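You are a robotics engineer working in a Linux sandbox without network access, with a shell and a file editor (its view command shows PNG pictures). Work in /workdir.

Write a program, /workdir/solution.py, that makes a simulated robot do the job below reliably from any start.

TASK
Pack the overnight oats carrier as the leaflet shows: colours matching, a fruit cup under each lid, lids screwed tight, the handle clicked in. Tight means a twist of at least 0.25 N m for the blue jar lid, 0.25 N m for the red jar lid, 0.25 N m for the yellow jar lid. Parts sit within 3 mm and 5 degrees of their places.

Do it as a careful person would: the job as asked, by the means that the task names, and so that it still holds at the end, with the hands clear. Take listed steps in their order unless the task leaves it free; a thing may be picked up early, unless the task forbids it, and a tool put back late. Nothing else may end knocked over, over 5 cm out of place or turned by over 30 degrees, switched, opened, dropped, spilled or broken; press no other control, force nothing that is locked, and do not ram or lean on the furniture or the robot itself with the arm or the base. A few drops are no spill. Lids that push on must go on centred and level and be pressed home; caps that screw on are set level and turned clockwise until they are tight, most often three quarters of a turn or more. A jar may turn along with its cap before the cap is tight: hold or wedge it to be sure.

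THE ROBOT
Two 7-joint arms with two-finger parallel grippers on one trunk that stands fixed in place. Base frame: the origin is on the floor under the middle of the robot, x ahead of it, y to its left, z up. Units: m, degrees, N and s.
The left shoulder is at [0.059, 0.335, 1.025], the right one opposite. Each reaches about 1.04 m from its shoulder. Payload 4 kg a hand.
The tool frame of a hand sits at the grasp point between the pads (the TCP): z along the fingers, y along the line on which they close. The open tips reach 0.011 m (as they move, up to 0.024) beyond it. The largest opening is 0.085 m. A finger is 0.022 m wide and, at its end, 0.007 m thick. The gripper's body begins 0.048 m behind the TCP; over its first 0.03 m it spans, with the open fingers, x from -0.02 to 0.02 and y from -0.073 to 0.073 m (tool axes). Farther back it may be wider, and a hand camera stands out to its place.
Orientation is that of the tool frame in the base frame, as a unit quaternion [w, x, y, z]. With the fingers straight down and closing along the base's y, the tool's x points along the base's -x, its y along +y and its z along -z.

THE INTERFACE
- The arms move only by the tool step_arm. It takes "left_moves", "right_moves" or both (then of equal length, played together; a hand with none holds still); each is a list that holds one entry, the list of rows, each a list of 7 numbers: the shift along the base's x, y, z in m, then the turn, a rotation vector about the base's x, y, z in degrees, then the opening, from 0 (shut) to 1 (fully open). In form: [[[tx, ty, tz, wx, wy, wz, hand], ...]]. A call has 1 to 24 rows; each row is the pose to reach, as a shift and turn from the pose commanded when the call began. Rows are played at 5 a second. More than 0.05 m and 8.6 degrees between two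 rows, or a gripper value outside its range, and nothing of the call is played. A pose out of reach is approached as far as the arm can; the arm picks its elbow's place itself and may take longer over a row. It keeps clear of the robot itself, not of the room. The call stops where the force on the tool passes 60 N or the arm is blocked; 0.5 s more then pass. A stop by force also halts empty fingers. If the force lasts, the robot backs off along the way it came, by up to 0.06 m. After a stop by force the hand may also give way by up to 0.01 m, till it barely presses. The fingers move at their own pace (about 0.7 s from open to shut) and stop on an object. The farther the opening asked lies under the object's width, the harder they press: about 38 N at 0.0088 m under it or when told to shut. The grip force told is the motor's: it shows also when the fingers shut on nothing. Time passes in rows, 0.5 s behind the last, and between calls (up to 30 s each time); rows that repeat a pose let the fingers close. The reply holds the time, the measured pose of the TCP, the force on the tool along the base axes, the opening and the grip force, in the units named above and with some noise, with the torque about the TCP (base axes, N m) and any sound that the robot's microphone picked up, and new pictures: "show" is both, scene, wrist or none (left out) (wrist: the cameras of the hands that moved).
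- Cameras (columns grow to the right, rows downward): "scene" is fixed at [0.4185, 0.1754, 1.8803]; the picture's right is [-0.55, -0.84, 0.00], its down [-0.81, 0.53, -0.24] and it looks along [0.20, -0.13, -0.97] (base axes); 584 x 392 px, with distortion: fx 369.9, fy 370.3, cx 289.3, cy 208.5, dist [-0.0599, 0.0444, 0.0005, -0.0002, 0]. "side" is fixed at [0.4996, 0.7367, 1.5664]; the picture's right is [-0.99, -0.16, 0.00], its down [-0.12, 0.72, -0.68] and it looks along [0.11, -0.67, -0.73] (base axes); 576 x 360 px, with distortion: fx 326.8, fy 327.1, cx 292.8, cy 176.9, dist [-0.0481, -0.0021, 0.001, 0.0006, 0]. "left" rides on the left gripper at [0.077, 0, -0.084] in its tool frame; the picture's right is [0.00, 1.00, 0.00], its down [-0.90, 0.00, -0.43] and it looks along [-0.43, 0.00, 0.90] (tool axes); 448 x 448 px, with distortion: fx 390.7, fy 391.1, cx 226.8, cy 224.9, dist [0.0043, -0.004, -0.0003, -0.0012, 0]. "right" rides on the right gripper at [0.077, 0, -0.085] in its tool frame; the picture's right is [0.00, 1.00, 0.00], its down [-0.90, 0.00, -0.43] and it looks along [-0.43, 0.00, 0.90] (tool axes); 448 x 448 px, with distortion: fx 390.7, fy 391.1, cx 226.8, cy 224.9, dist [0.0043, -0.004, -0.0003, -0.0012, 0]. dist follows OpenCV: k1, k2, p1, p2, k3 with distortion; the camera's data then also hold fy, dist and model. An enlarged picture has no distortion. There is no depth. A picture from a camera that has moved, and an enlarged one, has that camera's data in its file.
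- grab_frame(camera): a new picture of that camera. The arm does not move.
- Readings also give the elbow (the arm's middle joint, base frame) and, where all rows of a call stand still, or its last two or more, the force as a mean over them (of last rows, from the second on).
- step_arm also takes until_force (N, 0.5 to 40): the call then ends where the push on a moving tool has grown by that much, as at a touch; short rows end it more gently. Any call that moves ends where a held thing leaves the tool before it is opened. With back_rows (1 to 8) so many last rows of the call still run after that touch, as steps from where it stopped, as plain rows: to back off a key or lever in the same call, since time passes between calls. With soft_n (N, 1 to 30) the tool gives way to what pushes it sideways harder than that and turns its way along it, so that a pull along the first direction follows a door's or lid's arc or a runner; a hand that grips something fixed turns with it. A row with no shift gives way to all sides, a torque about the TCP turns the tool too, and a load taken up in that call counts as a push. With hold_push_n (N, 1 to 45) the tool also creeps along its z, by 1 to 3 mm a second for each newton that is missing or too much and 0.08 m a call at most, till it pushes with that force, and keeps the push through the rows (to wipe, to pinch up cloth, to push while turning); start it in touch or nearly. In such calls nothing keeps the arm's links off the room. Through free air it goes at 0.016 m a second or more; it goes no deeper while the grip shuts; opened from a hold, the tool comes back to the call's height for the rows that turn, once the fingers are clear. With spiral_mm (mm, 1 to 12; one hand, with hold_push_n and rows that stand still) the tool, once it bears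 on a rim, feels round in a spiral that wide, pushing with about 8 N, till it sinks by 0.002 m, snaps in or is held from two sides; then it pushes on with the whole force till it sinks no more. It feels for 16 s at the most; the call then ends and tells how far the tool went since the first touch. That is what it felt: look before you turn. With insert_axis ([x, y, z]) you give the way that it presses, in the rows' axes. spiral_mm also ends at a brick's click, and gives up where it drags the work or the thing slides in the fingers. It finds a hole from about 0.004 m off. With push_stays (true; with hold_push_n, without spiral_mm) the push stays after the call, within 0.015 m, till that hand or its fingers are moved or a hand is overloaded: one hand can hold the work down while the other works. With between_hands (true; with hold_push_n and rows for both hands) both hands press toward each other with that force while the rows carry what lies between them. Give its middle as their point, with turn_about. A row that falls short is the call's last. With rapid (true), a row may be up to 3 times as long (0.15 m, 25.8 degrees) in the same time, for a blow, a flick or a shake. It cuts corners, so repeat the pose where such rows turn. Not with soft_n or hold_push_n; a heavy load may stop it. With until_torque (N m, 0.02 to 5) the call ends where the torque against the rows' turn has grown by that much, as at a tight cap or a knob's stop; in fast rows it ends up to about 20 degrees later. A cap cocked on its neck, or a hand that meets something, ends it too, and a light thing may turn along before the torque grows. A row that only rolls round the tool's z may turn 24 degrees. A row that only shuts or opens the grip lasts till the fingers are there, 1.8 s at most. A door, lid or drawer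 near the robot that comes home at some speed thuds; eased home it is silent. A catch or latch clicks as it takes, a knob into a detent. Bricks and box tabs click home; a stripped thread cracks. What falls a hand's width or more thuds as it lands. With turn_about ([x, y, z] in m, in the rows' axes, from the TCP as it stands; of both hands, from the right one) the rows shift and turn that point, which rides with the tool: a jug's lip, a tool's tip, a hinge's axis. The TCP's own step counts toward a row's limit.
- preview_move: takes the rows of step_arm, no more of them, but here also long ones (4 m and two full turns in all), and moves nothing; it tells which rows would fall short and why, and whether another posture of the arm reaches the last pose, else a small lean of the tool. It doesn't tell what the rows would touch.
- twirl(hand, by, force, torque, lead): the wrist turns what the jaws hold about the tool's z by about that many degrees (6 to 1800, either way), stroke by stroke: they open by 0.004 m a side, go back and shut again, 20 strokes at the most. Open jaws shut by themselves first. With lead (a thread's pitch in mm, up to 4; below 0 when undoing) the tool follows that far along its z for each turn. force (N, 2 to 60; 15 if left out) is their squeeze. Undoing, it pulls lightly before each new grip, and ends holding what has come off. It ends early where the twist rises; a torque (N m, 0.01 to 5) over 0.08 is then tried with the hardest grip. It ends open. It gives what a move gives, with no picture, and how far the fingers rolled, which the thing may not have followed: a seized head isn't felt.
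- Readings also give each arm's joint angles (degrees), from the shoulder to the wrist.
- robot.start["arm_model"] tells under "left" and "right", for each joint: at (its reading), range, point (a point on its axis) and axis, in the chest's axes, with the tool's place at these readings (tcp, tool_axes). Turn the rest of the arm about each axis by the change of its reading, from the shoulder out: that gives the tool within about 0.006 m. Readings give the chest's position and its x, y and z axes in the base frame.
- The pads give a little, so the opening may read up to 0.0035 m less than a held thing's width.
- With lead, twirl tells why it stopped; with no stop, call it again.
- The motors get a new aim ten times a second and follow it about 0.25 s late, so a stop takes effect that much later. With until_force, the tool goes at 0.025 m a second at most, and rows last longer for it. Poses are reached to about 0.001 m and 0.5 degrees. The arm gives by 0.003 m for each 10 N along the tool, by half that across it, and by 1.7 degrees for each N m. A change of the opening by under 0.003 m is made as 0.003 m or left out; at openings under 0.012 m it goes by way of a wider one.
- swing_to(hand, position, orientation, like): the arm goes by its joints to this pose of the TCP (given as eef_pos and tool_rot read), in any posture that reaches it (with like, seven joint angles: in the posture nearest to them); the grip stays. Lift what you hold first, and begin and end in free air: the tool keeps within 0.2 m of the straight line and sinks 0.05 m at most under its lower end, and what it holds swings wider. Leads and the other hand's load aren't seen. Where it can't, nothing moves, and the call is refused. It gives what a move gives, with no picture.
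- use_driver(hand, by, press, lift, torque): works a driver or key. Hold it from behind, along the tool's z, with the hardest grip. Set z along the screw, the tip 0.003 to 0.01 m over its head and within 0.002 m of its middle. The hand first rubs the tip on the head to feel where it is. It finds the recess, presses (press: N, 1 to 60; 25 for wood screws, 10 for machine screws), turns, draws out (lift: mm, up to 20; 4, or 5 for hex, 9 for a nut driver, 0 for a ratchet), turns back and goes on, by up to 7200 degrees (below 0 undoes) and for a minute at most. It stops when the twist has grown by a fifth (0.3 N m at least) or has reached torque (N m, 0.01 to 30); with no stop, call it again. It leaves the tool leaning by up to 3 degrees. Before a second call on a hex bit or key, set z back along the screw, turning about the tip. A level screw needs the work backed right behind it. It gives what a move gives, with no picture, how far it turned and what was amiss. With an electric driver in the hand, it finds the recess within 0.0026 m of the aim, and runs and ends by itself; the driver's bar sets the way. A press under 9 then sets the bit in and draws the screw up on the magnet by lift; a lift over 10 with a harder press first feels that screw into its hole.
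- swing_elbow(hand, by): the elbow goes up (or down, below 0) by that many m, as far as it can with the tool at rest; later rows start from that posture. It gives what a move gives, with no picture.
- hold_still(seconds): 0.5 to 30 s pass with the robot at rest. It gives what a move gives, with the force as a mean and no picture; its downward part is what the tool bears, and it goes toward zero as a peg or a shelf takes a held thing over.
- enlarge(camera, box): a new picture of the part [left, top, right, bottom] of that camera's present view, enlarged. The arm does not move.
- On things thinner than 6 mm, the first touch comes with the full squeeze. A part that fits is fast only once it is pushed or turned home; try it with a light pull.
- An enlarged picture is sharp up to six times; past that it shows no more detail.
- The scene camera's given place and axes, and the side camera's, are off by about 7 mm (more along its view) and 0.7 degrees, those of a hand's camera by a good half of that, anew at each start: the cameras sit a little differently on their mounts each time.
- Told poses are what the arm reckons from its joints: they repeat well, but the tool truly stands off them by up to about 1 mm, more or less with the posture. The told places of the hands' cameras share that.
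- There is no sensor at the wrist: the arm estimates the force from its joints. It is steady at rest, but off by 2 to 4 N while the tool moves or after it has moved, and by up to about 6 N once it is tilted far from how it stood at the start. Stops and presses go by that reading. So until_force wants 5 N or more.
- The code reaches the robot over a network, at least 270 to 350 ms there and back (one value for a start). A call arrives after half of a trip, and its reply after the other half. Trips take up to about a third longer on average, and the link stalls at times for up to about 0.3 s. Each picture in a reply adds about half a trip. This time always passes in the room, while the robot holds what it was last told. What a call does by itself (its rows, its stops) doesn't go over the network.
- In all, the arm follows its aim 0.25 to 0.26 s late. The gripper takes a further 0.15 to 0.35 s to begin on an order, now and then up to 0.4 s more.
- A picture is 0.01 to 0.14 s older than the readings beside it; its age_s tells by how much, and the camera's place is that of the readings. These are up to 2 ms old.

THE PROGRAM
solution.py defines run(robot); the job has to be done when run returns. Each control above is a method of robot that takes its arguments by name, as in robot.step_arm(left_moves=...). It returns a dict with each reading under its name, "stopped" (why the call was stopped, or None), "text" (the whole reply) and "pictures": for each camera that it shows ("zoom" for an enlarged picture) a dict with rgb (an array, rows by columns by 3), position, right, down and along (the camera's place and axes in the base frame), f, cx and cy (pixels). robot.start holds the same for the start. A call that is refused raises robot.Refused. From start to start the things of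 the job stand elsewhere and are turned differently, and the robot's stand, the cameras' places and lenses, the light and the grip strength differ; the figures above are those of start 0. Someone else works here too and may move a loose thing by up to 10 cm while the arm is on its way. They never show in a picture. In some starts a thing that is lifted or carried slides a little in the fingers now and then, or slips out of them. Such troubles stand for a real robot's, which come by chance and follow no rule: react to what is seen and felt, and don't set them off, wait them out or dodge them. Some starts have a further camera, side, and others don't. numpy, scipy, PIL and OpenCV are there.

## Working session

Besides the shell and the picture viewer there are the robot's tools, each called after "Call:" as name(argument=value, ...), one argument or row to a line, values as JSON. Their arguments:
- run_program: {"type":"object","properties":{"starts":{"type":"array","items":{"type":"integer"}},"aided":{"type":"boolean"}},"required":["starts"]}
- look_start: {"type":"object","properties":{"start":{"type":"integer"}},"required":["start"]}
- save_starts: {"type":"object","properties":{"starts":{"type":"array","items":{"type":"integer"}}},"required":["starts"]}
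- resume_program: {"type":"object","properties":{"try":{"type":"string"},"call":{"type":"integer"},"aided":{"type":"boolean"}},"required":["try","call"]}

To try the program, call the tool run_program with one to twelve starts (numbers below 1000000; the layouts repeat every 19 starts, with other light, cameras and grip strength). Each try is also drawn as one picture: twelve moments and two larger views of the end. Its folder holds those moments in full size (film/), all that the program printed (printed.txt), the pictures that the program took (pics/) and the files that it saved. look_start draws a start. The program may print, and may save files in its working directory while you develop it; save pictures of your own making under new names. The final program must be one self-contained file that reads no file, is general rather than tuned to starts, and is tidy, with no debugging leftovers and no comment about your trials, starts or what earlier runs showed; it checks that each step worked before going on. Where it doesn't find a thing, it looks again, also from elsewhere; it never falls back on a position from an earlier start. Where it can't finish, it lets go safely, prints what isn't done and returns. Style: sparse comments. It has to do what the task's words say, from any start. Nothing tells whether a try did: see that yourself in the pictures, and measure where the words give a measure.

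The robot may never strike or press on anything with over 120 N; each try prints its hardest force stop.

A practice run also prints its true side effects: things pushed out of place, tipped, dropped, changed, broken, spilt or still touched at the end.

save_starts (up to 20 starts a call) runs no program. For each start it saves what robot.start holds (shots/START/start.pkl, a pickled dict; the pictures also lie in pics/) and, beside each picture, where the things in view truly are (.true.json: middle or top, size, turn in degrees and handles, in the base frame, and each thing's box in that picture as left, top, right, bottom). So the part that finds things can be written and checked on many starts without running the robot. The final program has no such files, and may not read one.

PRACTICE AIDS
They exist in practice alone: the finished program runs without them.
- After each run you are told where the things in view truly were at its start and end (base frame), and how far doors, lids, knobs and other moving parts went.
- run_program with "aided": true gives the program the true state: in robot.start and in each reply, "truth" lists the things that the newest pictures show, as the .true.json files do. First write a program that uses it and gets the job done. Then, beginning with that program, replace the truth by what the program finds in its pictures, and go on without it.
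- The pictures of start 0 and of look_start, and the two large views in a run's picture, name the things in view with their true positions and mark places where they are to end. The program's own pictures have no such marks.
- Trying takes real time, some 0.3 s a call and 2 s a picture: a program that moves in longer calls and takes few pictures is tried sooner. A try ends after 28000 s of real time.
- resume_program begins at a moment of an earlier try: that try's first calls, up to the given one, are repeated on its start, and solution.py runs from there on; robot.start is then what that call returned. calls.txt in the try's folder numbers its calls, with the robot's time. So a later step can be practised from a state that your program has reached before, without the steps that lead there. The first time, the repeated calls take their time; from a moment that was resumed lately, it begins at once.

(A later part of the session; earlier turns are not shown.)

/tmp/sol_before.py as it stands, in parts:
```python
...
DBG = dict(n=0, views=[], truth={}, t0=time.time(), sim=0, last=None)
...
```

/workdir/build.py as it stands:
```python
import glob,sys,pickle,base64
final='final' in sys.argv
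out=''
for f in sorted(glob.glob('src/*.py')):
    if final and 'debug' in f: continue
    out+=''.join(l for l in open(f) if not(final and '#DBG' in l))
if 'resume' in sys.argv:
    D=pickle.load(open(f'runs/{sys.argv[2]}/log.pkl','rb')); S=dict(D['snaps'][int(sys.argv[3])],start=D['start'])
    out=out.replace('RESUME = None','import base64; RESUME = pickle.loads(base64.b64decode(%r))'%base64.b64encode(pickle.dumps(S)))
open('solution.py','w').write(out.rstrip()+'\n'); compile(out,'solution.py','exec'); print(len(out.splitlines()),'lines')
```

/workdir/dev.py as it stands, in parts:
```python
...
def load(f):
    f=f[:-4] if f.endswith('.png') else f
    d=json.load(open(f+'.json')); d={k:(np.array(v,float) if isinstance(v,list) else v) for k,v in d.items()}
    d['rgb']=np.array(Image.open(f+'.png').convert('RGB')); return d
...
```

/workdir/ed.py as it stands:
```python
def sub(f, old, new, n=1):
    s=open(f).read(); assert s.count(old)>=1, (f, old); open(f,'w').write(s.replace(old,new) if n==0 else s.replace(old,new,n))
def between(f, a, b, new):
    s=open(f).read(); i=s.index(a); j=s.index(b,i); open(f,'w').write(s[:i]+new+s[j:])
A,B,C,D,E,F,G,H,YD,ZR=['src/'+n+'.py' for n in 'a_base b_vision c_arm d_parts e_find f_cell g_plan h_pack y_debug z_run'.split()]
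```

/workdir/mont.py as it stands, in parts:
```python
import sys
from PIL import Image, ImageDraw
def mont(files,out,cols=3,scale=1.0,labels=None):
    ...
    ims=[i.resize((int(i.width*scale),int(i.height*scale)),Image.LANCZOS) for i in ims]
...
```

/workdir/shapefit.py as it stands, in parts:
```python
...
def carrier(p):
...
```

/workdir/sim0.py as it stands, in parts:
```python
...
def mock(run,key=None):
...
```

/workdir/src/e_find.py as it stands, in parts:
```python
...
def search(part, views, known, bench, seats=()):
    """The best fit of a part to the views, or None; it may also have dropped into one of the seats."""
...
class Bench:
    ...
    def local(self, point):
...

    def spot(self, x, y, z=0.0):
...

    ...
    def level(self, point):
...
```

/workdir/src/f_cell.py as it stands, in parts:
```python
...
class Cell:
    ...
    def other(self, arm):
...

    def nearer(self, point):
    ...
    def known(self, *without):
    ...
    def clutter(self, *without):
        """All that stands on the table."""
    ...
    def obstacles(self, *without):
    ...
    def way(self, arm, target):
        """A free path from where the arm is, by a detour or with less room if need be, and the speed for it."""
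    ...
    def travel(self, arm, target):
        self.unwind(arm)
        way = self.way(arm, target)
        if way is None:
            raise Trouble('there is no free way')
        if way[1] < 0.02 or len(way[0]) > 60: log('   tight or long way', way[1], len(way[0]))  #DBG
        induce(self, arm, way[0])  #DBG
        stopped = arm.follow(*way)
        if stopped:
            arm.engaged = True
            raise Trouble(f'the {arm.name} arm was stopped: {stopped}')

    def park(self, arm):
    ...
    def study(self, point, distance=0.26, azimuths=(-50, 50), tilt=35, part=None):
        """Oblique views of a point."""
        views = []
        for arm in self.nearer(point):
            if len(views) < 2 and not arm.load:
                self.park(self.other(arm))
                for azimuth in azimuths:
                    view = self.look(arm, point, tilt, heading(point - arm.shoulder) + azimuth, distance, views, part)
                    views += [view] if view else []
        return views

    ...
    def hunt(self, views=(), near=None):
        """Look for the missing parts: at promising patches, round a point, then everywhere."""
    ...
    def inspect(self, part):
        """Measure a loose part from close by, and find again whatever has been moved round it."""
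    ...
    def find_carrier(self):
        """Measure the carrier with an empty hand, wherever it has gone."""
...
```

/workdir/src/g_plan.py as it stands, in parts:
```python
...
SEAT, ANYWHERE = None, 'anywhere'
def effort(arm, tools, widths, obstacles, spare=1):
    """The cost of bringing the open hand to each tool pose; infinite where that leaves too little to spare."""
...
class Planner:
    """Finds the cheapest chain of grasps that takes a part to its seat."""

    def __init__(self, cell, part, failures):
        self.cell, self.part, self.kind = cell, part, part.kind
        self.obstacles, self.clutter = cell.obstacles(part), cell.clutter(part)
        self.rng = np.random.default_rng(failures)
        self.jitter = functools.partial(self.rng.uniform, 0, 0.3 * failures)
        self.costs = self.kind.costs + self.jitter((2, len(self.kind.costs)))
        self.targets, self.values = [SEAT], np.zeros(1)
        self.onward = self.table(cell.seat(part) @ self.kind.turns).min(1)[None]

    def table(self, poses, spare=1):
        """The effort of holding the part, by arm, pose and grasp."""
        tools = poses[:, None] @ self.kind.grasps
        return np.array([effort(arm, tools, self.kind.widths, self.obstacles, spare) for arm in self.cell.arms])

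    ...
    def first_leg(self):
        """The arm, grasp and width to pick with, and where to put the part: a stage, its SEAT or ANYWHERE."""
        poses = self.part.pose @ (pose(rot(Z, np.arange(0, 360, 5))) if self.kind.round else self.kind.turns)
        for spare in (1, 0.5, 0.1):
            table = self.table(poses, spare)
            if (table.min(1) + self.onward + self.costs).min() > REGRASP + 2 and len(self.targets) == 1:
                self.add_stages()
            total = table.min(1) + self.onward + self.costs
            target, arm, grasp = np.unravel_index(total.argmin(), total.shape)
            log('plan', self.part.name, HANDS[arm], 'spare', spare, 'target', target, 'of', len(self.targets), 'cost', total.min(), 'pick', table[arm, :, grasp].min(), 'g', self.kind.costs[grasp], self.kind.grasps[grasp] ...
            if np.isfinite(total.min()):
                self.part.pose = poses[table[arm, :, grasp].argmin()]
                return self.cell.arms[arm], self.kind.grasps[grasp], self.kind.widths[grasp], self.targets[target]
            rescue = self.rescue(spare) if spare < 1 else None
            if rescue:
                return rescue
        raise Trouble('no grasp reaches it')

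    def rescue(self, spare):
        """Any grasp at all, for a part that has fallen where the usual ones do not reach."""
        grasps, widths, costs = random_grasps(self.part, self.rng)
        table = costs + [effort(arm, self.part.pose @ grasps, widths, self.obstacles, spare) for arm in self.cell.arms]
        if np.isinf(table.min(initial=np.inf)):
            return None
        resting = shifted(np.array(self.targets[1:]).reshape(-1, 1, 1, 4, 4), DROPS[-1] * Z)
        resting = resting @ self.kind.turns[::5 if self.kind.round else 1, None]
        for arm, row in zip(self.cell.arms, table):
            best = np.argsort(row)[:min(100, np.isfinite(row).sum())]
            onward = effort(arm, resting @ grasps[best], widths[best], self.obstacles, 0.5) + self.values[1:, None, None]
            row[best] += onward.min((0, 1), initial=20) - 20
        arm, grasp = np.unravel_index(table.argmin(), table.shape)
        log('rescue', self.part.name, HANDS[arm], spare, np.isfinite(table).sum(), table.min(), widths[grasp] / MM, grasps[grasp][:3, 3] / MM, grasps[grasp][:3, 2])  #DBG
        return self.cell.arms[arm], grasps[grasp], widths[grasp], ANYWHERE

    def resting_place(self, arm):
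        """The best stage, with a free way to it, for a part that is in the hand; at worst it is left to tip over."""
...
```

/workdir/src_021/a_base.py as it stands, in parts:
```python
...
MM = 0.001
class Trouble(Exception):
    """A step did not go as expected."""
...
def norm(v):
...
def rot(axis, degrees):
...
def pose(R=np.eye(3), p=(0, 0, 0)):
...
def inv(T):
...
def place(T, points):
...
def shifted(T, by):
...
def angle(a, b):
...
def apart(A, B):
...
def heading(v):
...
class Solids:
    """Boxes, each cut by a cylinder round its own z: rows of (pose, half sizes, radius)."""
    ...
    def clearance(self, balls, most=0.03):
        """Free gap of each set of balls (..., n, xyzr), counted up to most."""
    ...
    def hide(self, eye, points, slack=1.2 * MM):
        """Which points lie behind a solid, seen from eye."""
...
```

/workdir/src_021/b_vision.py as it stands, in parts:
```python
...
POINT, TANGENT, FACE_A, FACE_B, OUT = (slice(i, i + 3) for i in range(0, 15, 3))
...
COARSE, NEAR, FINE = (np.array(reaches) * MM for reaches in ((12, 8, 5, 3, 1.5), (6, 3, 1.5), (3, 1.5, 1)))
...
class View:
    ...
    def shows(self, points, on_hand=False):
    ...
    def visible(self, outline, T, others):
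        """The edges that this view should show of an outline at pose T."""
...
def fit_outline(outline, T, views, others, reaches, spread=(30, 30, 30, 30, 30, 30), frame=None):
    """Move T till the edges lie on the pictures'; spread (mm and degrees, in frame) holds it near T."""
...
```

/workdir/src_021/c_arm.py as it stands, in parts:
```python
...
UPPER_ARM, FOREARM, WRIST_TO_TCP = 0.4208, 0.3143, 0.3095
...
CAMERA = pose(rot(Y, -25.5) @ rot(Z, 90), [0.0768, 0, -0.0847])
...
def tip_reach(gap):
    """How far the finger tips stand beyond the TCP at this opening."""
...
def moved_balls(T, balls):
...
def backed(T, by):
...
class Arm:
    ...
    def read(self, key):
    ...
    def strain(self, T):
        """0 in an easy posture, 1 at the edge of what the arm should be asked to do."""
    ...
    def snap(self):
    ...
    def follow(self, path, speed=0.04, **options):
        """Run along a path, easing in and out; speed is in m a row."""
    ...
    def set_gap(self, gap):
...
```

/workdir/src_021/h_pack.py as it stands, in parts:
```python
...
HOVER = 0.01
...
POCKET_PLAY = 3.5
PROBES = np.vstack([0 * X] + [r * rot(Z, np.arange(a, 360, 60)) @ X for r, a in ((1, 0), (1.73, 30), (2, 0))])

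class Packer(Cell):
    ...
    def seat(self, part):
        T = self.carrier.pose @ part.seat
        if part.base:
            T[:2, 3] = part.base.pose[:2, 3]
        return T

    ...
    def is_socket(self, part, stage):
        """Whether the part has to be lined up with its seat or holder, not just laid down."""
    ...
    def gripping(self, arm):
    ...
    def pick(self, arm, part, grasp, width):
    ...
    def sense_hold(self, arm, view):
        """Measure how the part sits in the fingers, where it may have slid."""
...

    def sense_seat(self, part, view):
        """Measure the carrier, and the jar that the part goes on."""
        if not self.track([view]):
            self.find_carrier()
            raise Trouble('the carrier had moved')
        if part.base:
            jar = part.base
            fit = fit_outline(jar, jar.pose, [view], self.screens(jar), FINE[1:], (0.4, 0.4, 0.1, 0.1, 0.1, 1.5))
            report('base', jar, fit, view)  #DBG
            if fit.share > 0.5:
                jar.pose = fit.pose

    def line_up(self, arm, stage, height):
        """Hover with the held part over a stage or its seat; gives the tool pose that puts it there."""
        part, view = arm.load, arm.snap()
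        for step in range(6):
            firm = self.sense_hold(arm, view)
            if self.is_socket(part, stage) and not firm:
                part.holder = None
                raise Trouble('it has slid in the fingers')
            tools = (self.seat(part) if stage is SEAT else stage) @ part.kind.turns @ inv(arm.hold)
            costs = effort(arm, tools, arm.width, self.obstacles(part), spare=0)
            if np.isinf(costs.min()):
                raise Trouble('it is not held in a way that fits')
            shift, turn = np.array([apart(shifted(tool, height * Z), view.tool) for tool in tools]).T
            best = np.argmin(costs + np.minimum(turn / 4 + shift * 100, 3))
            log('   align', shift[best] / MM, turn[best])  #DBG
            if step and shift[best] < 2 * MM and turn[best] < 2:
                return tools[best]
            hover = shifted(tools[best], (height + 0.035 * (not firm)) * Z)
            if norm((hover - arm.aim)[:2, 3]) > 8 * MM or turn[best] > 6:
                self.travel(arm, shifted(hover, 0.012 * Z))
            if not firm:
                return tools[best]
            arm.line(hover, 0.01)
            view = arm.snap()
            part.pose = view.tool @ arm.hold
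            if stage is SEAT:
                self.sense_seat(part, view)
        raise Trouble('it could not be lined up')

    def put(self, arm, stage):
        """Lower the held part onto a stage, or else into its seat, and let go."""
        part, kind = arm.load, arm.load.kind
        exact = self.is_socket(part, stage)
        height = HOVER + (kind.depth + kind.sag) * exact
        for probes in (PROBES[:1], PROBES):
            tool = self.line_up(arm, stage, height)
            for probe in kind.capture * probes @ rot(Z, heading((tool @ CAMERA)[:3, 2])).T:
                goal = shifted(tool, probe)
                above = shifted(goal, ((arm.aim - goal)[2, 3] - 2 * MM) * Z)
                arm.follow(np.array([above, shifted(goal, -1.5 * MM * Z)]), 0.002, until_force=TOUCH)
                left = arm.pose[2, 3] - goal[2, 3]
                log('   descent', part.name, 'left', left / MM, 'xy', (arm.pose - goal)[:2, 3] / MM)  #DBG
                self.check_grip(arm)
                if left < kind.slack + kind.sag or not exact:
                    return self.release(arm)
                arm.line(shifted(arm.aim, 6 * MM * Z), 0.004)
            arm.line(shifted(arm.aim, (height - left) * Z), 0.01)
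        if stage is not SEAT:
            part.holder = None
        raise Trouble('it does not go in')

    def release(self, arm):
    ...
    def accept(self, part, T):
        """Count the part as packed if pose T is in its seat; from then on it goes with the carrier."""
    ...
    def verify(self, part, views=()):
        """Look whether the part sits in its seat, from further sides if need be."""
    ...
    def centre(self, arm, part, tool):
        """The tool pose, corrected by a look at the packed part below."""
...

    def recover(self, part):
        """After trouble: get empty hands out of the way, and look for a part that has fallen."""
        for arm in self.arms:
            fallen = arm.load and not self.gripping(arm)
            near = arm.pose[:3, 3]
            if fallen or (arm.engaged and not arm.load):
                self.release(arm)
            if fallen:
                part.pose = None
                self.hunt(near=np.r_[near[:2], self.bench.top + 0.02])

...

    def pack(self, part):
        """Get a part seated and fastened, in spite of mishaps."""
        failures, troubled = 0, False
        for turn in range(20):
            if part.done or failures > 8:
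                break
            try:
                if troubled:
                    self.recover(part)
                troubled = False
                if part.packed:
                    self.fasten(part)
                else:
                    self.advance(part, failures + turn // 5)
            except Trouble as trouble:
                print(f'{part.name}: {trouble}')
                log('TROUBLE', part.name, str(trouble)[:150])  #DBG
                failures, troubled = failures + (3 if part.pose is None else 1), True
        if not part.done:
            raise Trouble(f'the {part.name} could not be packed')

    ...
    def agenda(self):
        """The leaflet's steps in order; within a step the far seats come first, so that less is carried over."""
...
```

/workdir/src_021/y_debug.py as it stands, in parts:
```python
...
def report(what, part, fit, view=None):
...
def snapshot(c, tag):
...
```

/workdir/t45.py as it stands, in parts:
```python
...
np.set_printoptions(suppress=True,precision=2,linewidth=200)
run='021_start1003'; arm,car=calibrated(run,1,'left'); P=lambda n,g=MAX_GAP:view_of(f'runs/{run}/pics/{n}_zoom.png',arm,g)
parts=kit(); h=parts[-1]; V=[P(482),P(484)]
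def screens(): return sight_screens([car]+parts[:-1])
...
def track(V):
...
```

View /workdir/v/a.png

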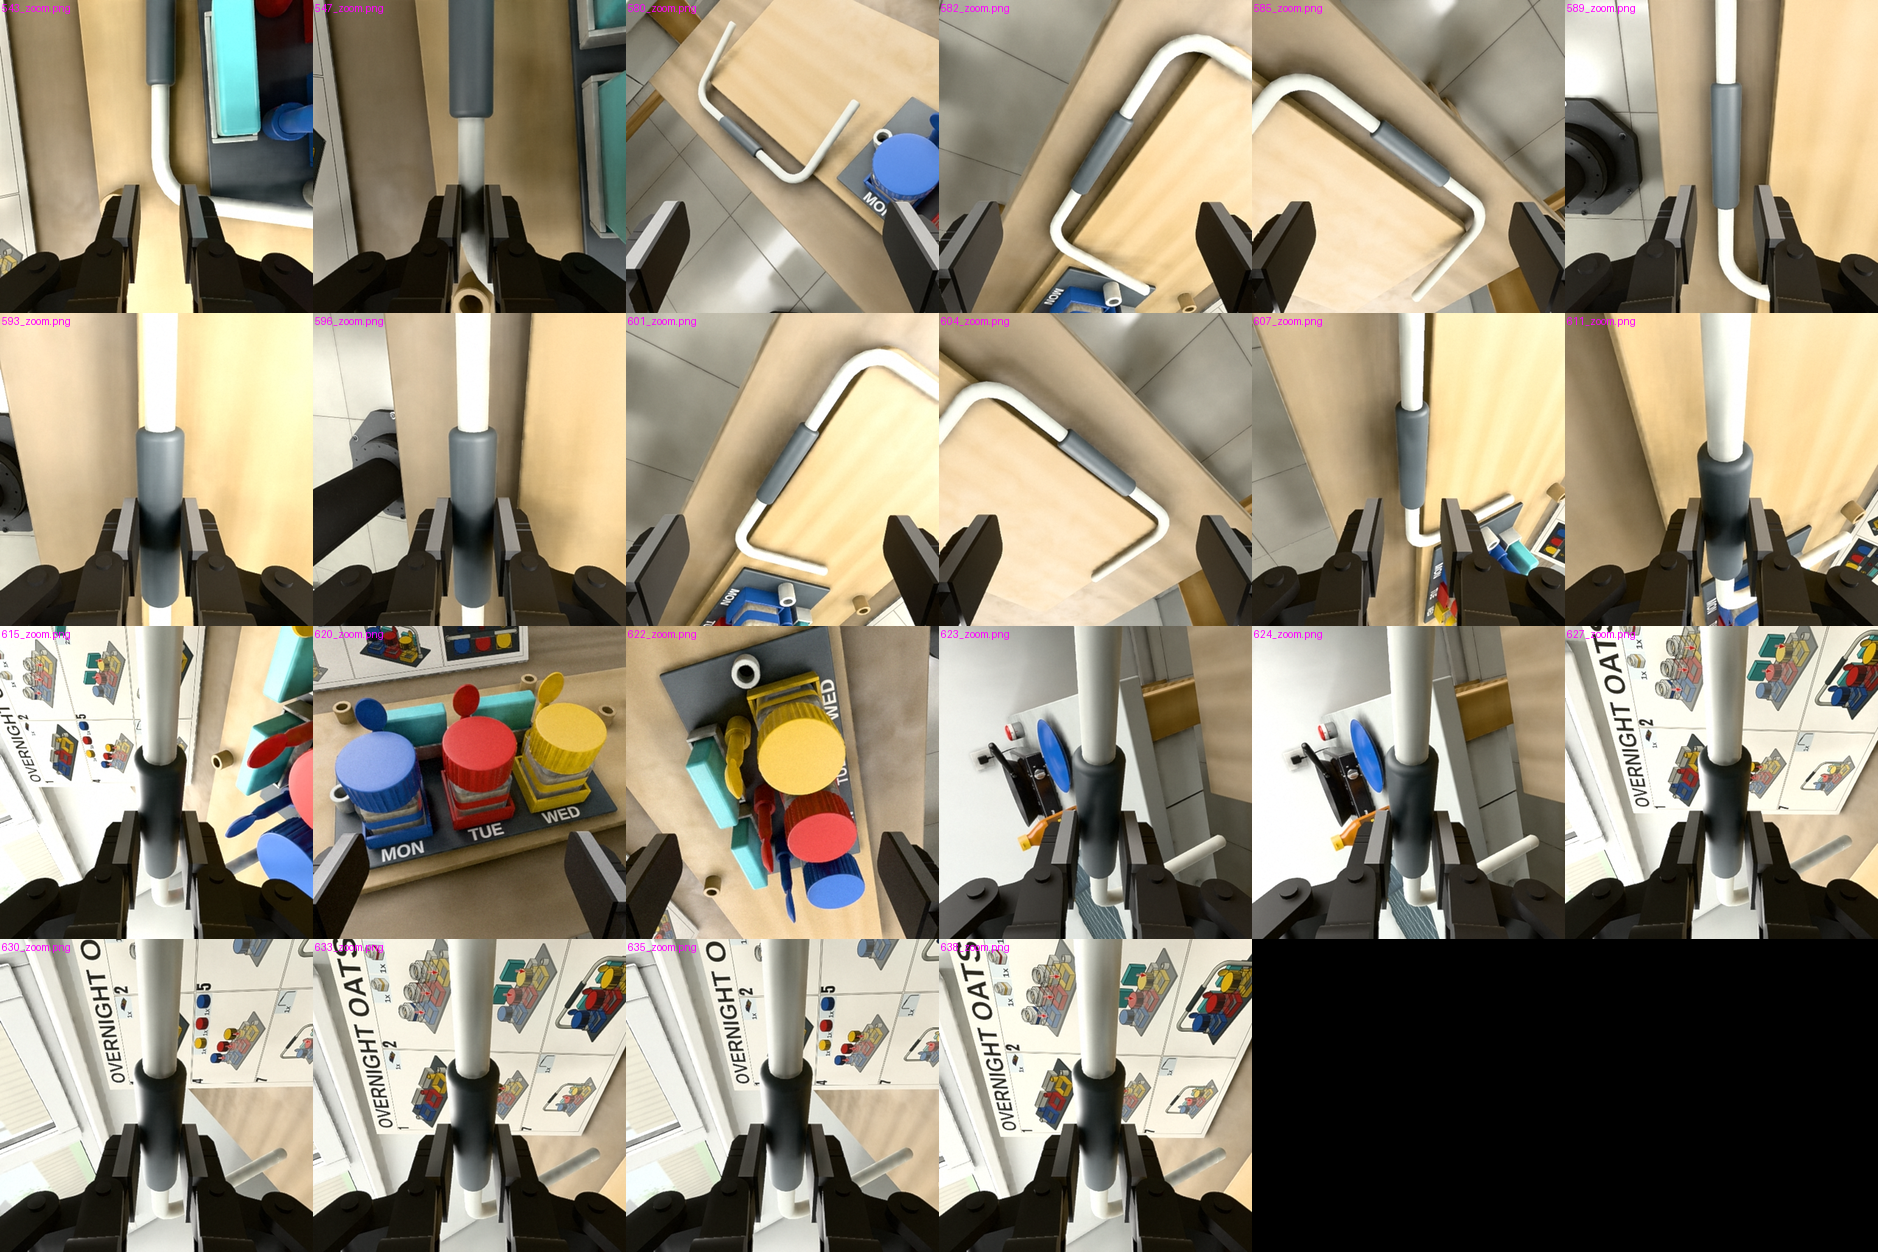

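```bash
cd /workdir; for r in 1001 1010; do head -260 runs/021_start$r/calls.txt | awk '{printf "%s", ($4=="enlarge"?"E":($4=="step_arm"?"s":"W"))}'; echo; ls runs/021_start$r/pics | grep zoom.png | head -90 | tail -70 | sed 's/_zoom.png//' | tr '\n' ' '; echo; done
```

```text
WWsEsEsEsEsEsEsEsEsEsEsEssEsEsEsEsEsEsEsEsEsEssEssEsEsssEssssEsEsEsEssEsEsssEsssEsEsssEsEssEsEsssEsssEssEsssEsEsssssssssssssssssssssssssssssssssssssssEsEsEsssEsEsssssssssssssssssssssssssssssssssssssssEssEsEsEsEsEsEEssEsEsEsEsEsEEssEsssssEssEsEsssEsssEsEsssEsEs
058 062 066 069 074 080 082 085 088 092 094 099 104 106 111 113 117 119 124 129 132 136 139 183 185 187 192 194 237 241 243 245 247 249 251 252 255 257 259 261 263 266 267 270 276 280 282 286 291 293 297 299 302 304 309 312 316 318 322 324 328 332 335 339 341 344 346 350 355 359 
WWsEsEsEsEsEsEsEsEsEsEsEssEsEsEsEsEsEsEsEsEsEssEssEsEsEsEsEsssEssEsEsssEsEsssssssssssssssssssssssssssssssssssssssEsEsEsssEsEsEsssssssssssssssssssssssssssssssssssssssEssEsssssEssEsEsssEssEsEsssEsEssEsEsssEsssEsssEsEssEsEsssEssEsssEsEsEsEsssEsssEsssEsEssEsEsssEs
058 062 066 069 071 074 076 081 085 087 092 094 141 143 145 149 151 154 198 202 208 212 214 218 222 224 228 230 234 236 240 245 249 251 255 257 261 264 269 271 273 275 279 284 288 290 293 296 300 304 308 311 313 316 320 325 329 332 335 338 342 346 351 357 360 380 383 386 390 392 
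```

```bash
cd /workdir; A=runs/021_start1001/pics; B=runs/021_start1010/pics; python3 mont.py v/a.png 6 0.7 $A/{119,124,129,132,136,139,183,185,187,194,237,241}_zoom.png $B/{071,074,076,081,085,087,092,094,141,154,198,202}_zoom.png
```

```text
(no output)
```

View /workdir/v/a.png

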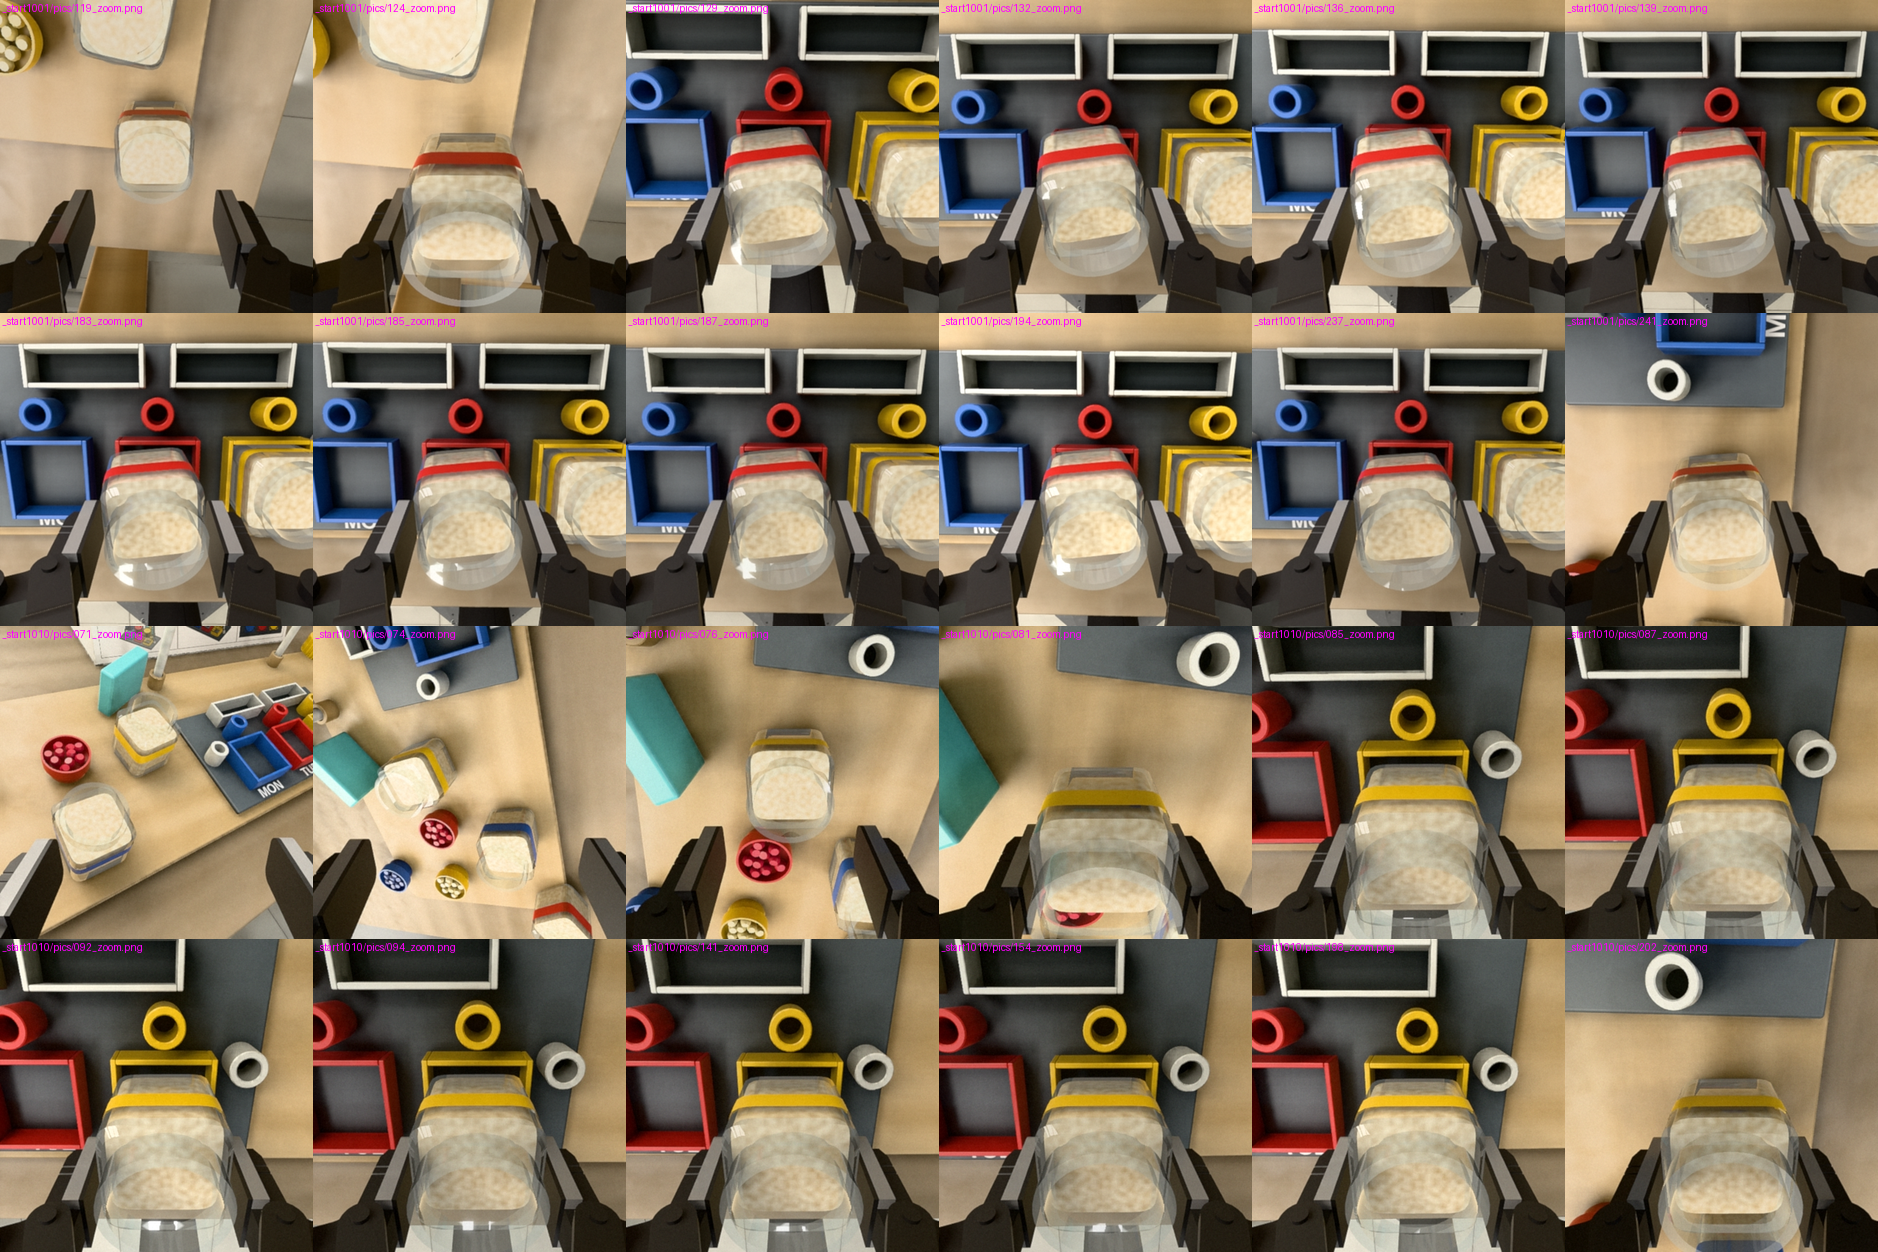

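```bash
cd /workdir; python3 - <<'EOF'
import glob,re
for f in sorted(glob.glob('runs/01[6789]*/out.txt')+glob.glob('runs/020*/out.txt')):
    seq=[];name=None
    for l in open(f):
        m=re.search(r'descent (.*) left (\S+)',l)
        if m: name=m[1]; seq.append(round(float(m[2])))
        elif 'TROUBLE' in l and seq: seq.append(l.split('TROUBLE')[1].strip()[-16:])
        elif 'SNAP' in l or ' seated' in l:
            if len([s for s in seq if not isinstance(s,str)])>1: print(f[5:-8],name,seq)
            seq=[]
EOF
```

```text
016_start12 blue spoon [6, 5, 3]
016_start13 red spoon [6, -2]
016_start3 red spoon [5, 5, 4, 't does not go in', 3]
017_start0 blue lid [14, 14, 14, 14, 14, 15, 14, 14, 't does not go in', 5]
017_start13 yellow spoon [24, 25, 25, -2, 'seen in its seat']
017_start13 handle [22, 20, 20, 21, 20, 21, 21, 21, 't does not go in', 1]
017_start23 handle [23, 23, 23, 2]
017_start35 yellow spoon [27, -1]
017_start35 handle [22, 22, 22, 22, 22, 1]
017_start6 handle [22, 22, 22, 1]
018_start45 red lid [14, 6]
018_start53 blue cup [3, 4, 4, 4, 3]
018_start53 blue lid [13, 5]
019_start57 blue spoon [25, 25, 25, 25, 5]
020_start90 yellow lid [14, 13, 4]
```

```bash
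cd /workdir; python3 - <<'EOF'
from ed import *
sub(G,"""    def __init__(self, cell, part, failures):
        self.cell, self.part, self.kind = cell, part, part.kind
        self.obstacles, self.clutter = cell.obstacles(part), cell.clutter(part)
""","""    def __init__(self, cell, part, failures, arms=None, lifted=None):
        self.cell, self.part, self.kind, self.arms = cell, part, part.kind, arms or cell.arms
        self.obstacles, self.clutter = cell.obstacles(part, lifted), cell.clutter(part)
""")
sub(G,"self.jitter((2, len(self.kind.costs)))","self.jitter((len(self.arms), len(self.kind.costs)))")
sub(G,"for arm in self.cell.arms]","for arm in self.arms]",0)
sub(G,"zip(self.cell.arms, table)","zip(self.arms, table)")
sub(G,"return self.cell.arms[arm]","return self.arms[arm]",0)
sub(G,"HANDS[arm]","self.arms[arm].name",0)
EOF
grep -n "cell.arms" src/g_plan.py; python3 build.py; cat > t46.py <<'EOF'
"how often is a fallen part ungraspable, and who blocks it"
exec(open('sim0.py').read())
import time,collections
log=lambda *a:None
runs=['018_start39','018_start40','018_start41','018_start43','018_start46','018_start49','018_start50','018_start53','018_start55','018_start56','017_start3','017_start13']
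N=collections.Counter()
for i in range(int(sys.argv[1]),int(sys.argv[2])):
    rng=np.random.default_rng(i); c=mock(runs[i%12]); order=list(c.agenda()); k=rng.integers(14); p=order[k]
    for q in order[:k]: q.pose=c.seat(q); q.packed=True
    things=Solids(c.obstacles(p).rows[2:]); a,b=p.middle,c.seat(p)[:3,3]
    for n in range(3000):
        ri=rng.integers(p.kind.slender,len(p.kind.rests)); T=pose(rot(Z,rng.uniform(0,360)))@p.kind.rests[ri][0]; u=rng.uniform(); spot=a*u+b*(1-u)+rng.normal(size=3)*.05
        T[:2,3]=spot[:2]-place(T,p.kind.centre[None])[0,:2]; T[2,3]=c.bench.level(spot)-place(T,p.kind.hull)[:,2].min()
        if c.obstacles(p).clearance(moved_balls(T,p.kind.balls))>-1e-4 and things.clearance(moved_balls(T,p.kind.balls))>.0005: break
    p.pose=T; N['all']+=1
    try: Planner(c,p,0).first_leg()
    except Trouble:
        loose=[q for q in c.known(c.carrier,p) if not q.packed and norm(q.middle-p.middle)<.22]
        free=[(q.name,a.name) for q in loose for a in c.arms if Planner(c,p,0,[a],q).rescue(.5)]
        N['stuck']+=1; print(i,p.name,ri,c.bench.local(p.middle).round(),int(heading(T[:3,2])),free,flush=True)
print(N)
EOF
(OMP_NUM_THREADS=1 timeout 570 python3 t46.py 0 90 > /tmp/a.txt 2>&1 &); OMP_NUM_THREADS=1 timeout 570 python3 t46.py 90 180; sleep 3; cat /tmp/a.txt
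```

```text
78:        self.cell, self.part, self.kind, self.arms = cell, part, part.kind, arms or cell.arms
2067 lines
93 yellow spoon 2 [ 89. -84.   6.] 30 [('handle', 'right')]
166 red spoon 1 [  69. -107.    6.] 81 [('handle', 'right')]
170 blue spoon 1 [  83. -190.    6.] -70 []
Counter({'all': 90, 'stuck': 3})
2 blue spoon 1 [  66. -187.    6.] -57 []
8 right ice pack 1 [ 86. -43.   9.] 44 [('handle', 'left'), ('handle', 'right')]
26 red spoon 1 [64. 46.  6.] -95 []
55 yellow spoon 2 [ 115. -146.    6.] -95 []
Counter({'all': 90, 'stuck': 4})
```

```bash
cd /workdir; python3 - <<'EOF'
from ed import *
sub(F,"""        stopped = arm.follow(*way)
        if stopped:
""","""        stopped = arm.follow(*way)
        if arm.load:
            arm.load.pose = arm.aim @ arm.hold
        if stopped:
""")
sub(F,'''        """Oblique views of a point."""
        views = []
        for arm in self.nearer(point):
            if len(views) < 2 and not arm.load:
                self.park(self.other(arm))
''','''        """Oblique views of a point, or of a part there; a hand that holds this part stays where it is."""
        views = []
        for arm in self.nearer(point):
            if len(views) < 2 and not arm.load:
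                if part is None or self.other(arm).load is not part:
                    self.park(self.other(arm))
''')
sub(H,"PROBES = np.vstack([0 * X] + [r * rot(Z, np.arange(a, 360, 60)) @ X for r, a in ((1, 0), (1.73, 30), (2, 0))])","PROBES = np.vstack([0 * X, rot(Z, np.arange(0, 360, 60)) @ X])")
between(H,"    def sense_seat(","        if part.base:\n            jar","""    def sense_swing(self, arm):
        \"\"\"Have the other hand look how a slender part hangs, which its own camera hardly shows.\"\"\"
        part, helper = arm.load, self.other(arm)
        views = self.study(place(part.pose, part.kind.centre[None] / 2)[0], 0.3, -helper.side * np.array([10, 60]), 50, part)
        self.park(helper)
        self.track(views)
        pivot = pose(part.pose[:3, :3], backed(part.pose @ inv(arm.hold), 0.008 - tip_reach(arm.gap))[:3, 3])
        swings = pivot @ pose(rot(Y, np.arange(-12, 13, 3))) @ inv(pivot) @ part.pose
        fit = max((fit_outline(part, T, views, self.screens(part), NEAR, (1, 1, 2, 2, 2, 0.3), pivot) for T in swings),
                  key=lambda fit: fit.merit)
        swung = pose(fit.pose[:3, :3], pivot[:3, 3]) @ inv(pivot) @ part.pose
        if views: report('swing', part, fit, views[-1])  #DBG
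        log('   swing', len(views), (swung - part.pose)[:3, 3] / MM, 'whole', (fit.pose - part.pose)[:3, 3] / MM)  #DBG
        if fit.share > 0.4 and apart(swung, part.pose)[0] > 1.2 * MM:
            arm.hold, part.pose = arm.hold @ inv(part.pose) @ swung, swung

    def sense_seat(self, part, view):
        \"\"\"Measure the carrier, if it is in sight, and the jar that the part goes on.\"\"\"
        in_sight = len(view.visible(self.carrier, self.carrier.pose, self.screens(self.carrier))) > 80
        if not self.track([view]) and in_sight:
            self.find_carrier()
            raise Trouble('the carrier had moved')
""")
sub(H,"""    def line_up(self, arm, stage, height):
        \"\"\"Hover with the held part over a stage or its seat; gives the tool pose that puts it there.\"\"\"
        part, view = arm.load, arm.snap()
        for step in range(6):
            firm = self.sense_hold(arm, view)
            if self.is_socket(part, stage) and not firm:
""","""    def line_up(self, arm, stage, height, witnessed):
        \"\"\"Hover with the held part over a stage or its seat; gives the tool pose that puts it there.\"\"\"
        self.park(self.other(arm))
        part, view = arm.load, arm.snap()
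        exact = self.is_socket(part, stage)
        for step in range(6):
            firm = self.sense_hold(arm, view)
            if exact and not firm:
""")
sub(H,"""            if step and shift[best] < 2 * MM and turn[best] < 2:
""","""            if step and shift[best] < 2 * MM and turn[best] < 2 or (step > 2 and not exact):
""")
sub(H,"""            part.pose = view.tool @ arm.hold
            if stage is SEAT:
""","""            part.pose = view.tool @ arm.hold
            if witnessed and not step:
                self.sense_swing(arm)
            if stage is SEAT:
""")
sub(H,"""            tool = self.line_up(arm, stage, height)
            for probe in kind.capture * probes @ rot(Z, heading((tool @ CAMERA)[:3, 2])).T:
""","""            tool = self.line_up(arm, stage, height, exact and kind.slender and (kind.fastens or probes is PROBES))
            for probe in kind.capture * min(arm.tries, 2) * probes @ rot(Z, heading((tool @ CAMERA)[:3, 2])).T:
""")
between(H,"    def recover(self, part):","    def pack(self","""    def recover(self):
        \"\"\"After trouble: get empty hands out of the way, and look for a part that has fallen.\"\"\"
        for arm in self.arms:
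            part, near = arm.load, arm.pose[:3, 3]
            fallen = part and not self.gripping(arm)
            if fallen or (arm.engaged and not part):
                self.release(arm)
            if fallen:
                part.pose = None
                self.hunt(near=np.r_[near[:2], self.bench.top + 0.02])

    def free(self, part, failures):
        \"\"\"Take a part that is hemmed in, while the other hand holds the neighbour that was in the way.\"\"\"
        loose = [thing for thing in self.known(self.carrier, part) if not thing.packed and norm(thing.middle - part.middle) < 0.22]
        for spare, neighbour, arm in itertools.product((0.5, 0.1), loose, self.nearer(part.middle)):
            rescue = Planner(self, part, failures, [arm], neighbour).rescue(spare)
            if rescue:
                log('FREE', part.name, 'by lifting', neighbour.name)  #DBG
                self.inspect(neighbour)
                helper, grasp, width, _ = Planner(self, neighbour, failures, [self.other(arm)]).first_leg()
                neighbour.stage = neighbour.pose
                self.pick(helper, neighbour, grasp, width)
                return rescue
        raise Trouble('no grasp reaches it')

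    def advance(self, part, failures):
        \"\"\"Take a part one leg further: to a stage, or into its seat. A lifted neighbour goes back afterwards.\"\"\"
        arm = max(self.arms, key=lambda arm: (arm.load is part, bool(arm.load)))
        if not arm.load:
            snapshot(self, 'pack ' + part.name)  #DBG
            self.inspect(part)
            if self.accept(part, part.pose):
                return
            try:
                arm, grasp, width, part.stage = Planner(self, part, failures).first_leg()
            except Trouble:
                arm, grasp, width, part.stage = self.free(part, failures)
            self.pick(arm, part, grasp, width)
        part = arm.load
        if arm.tries > 1 or part.stage is ANYWHERE:
            part.stage = Planner(self, part, failures).resting_place(arm)
        arm.tries += 1
        self.put(arm, part.stage)
        if part.stage is SEAT:
            self.verify(part, [arm.snap()])

""")
sub(H,"self.recover(part)","self.recover()")
EOF
python3 build.py; grep -h "track carrier" runs/018*/out.txt | awk '{print $8, $10}' | sort -k2 -n | head -30 | tr '\n' ';'
```

```text
2109 lines
0.67 40;0.66 41;0.77 42;0.74 50;0.74 51;0.76 51;0.85 52;0.82 53;0.54 54;0.75 54;0.78 54;0.77 56;0.56 57;0.84 57;0.58 58;0.82 58;0.86 58;0.87 58;0.89 58;0.88 60;0.58 61;0.93 63;0.89 64;0.66 65;0.82 65;0.60 66;0.68 66;0.73 66;0.66 67;0.71 68;
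```

```bash
cd /workdir; python3 - <<'EOF'
from ed import *
sub(H,"self.screens(self.carrier))) > 80","self.screens(self.carrier))) > 70")
EOF
python3 build.py; cat > t47.py <<'EOF'
"where the helper looks from"
exec(open('sim0.py').read())
log=lambda *a:None
import time
for run in ('018_start39','018_start40','018_start49','018_start41'):
    c=mock(run); order=list(c.agenda())
    for p in order:
        if p.kind.slender:
          for arm in c.arms:
            try: _,G,wd,st=Planner(c,p,0,[arm]).first_leg()
            except Trouble: continue
            if st is not None: continue
            tools=c.seat(p)@p.kind.turns@G; tool=tools[effort(arm,tools,wd,c.obstacles(p),0).argmin()]; old=p.pose
            arm.aim=shifted(tool,(HOVER+p.kind.depth+p.kind.sag)*Z); arm.load,arm.hold=p,inv(G); arm.set_gap(wd); p.pose=arm.aim@arm.hold
            h=c.other(arm); h.aim=h.rest; pt=place(p.pose,p.kind.centre[None]/2)[0]; t=time.time(); aim=arm.aim
            V=c.study(pt,.3,-h.side*np.array([10,60]),50,p); c.park(h); assert arm.aim is aim
            w=lambda T:backed(T,WRIST_TO_TCP)[:3,3]
            print(run[-2:],p.name,arm.name,[(int(heading(pt-v.eye)),int(angle(pt-v.eye,-Z)),round(float(h.strain(v.tool)),2),round(norm(w(v.tool)-w(arm.aim)),2),round(float(c.screens(p).hide(v.eye,place(p.pose,p.edges[:,POINT])).mean()),2)) for v in V],round(time.time()-t))
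            arm.load=None; arm.aim=arm.rest; p.pose=old
        p.pose=c.seat(p); p.packed=True
EOF
python3 t47.py
```

```text
2109 lines
39 blue spoon right [(-55, 50, 0.15, np.float64(0.36), 0.0), (-125, 50, 0.82, np.float64(0.46), 0.0)] 0
39 red spoon right [(-61, 50, 0.11, np.float64(0.31), 0.0), (8, 50, 0.0, np.float64(0.26), 0.11)] 0
39 yellow spoon left [(47, 50, 0.03, np.float64(0.52), 0.0), (117, 50, 0.47, np.float64(0.63), 0.0)] 0
39 yellow spoon right [(-66, 49, 0.08, np.float64(0.33), 0.0), (3, 49, 0.28, np.float64(0.26), 0.12)] 0
39 handle left [(54, 49, 0.07, np.float64(0.31), 0.05), (124, 49, 0.58, np.float64(0.48), 0.02)] 0
39 handle right [(-62, 49, 0.13, np.float64(0.33), 0.05), (7, 50, 0.89, np.float64(0.39), 0.02)] 0
40 blue spoon left [(63, 50, 0.15, np.float64(0.55), 0.0), (133, 24, 0.68, np.float64(0.53), 0.0)] 0
40 blue spoon right [(-52, 50, 0.12, np.float64(0.35), 0.0), (-122, 49, 0.61, np.float64(0.47), 0.0)] 0
40 red spoon right [(-57, 50, 0.02, np.float64(0.36), 0.0), (-127, 49, 0.93, np.float64(0.48), 0.0)] 0
40 yellow spoon left [(51, 50, 0.12, np.float64(0.49), 0.0), (121, 49, 0.6, np.float64(0.61), 0.0)] 0
40 yellow spoon right [(-63, 50, 0.15, np.float64(0.36), 0.0), (6, 50, 0.29, np.float64(0.26), 0.12)] 0
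40 handle left [(58, 50, 0.04, np.float64(0.32), 0.05), (128, 50, 0.79, np.float64(0.5), 0.03)] 0
40 handle right [(-58, 50, 0.04, np.float64(0.32), 0.05), (-128, 50, 0.79, np.float64(0.5), 0.03)] 0
49 blue spoon left [(66, 50, 0.08, np.float64(0.52), 0.0), (-3, 50, 0.28, np.float64(0.37), 0.12)] 0
49 blue spoon right [(-47, 50, 0.03, np.float64(0.39), 0.0), (-117, 50, 0.48, np.float64(0.5), 0.0)] 0
49 red spoon right [(-54, 50, 0.27, np.float64(0.36), 0.0), (-124, 50, 0.71, np.float64(0.46), 0.0)] 0
49 yellow spoon left [(55, 50, 0.15, np.float64(0.45), 0.0), (125, 50, 0.81, np.float64(0.56), 0.0)] 0
49 yellow spoon right [(-59, 50, 0.07, np.float64(0.36), 0.0), (-129, 25, 0.71, np.float64(0.4), 0.0)] 0
49 handle left [(62, 50, 0.13, np.float64(0.33), 0.05), (-7, 50, 0.89, np.float64(0.39), 0.02)] 0
49 handle right [(-54, 50, 0.07, np.float64(0.31), 0.05), (-124, 50, 0.59, np.float64(0.48), 0.02)] 0
41 blue spoon left [(69, 50, 0.07, np.float64(0.47), 0.0), (0, 50, 0.0, np.float64(0.39), 0.12)] 0
41 blue spoon right [(-43, 50, 0.13, np.float64(0.43), 0.0), (-113, 50, 0.32, np.float64(0.55), 0.0)] 0
41 red spoon left [(64, 50, 0.25, np.float64(0.51), 0.0), (134, 24, 0.76, np.float64(0.51), 0.0)] 0
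41 red spoon right [(-50, 50, 0.08, np.float64(0.39), 0.0), (-120, 50, 0.52, np.float64(0.52), 0.0)] 0
41 yellow spoon left [(59, 50, 0.06, np.float64(0.41), 0.0), (129, 24, 0.35, np.float64(0.41), 0.0)] 0
41 yellow spoon right [(-56, 50, 0.12, np.float64(0.36), 0.0), (-126, 50, 0.84, np.float64(0.46), 0.0)] 0
41 handle left [(65, 50, 0.07, np.float64(0.34), 0.05), (-4, 50, 0.79, np.float64(0.41), 0.02)] 0
41 handle right [(-51, 50, 0.1, np.float64(0.3), 0.05), (-121, 49, 0.39, np.float64(0.5), 0.02)] 0
```

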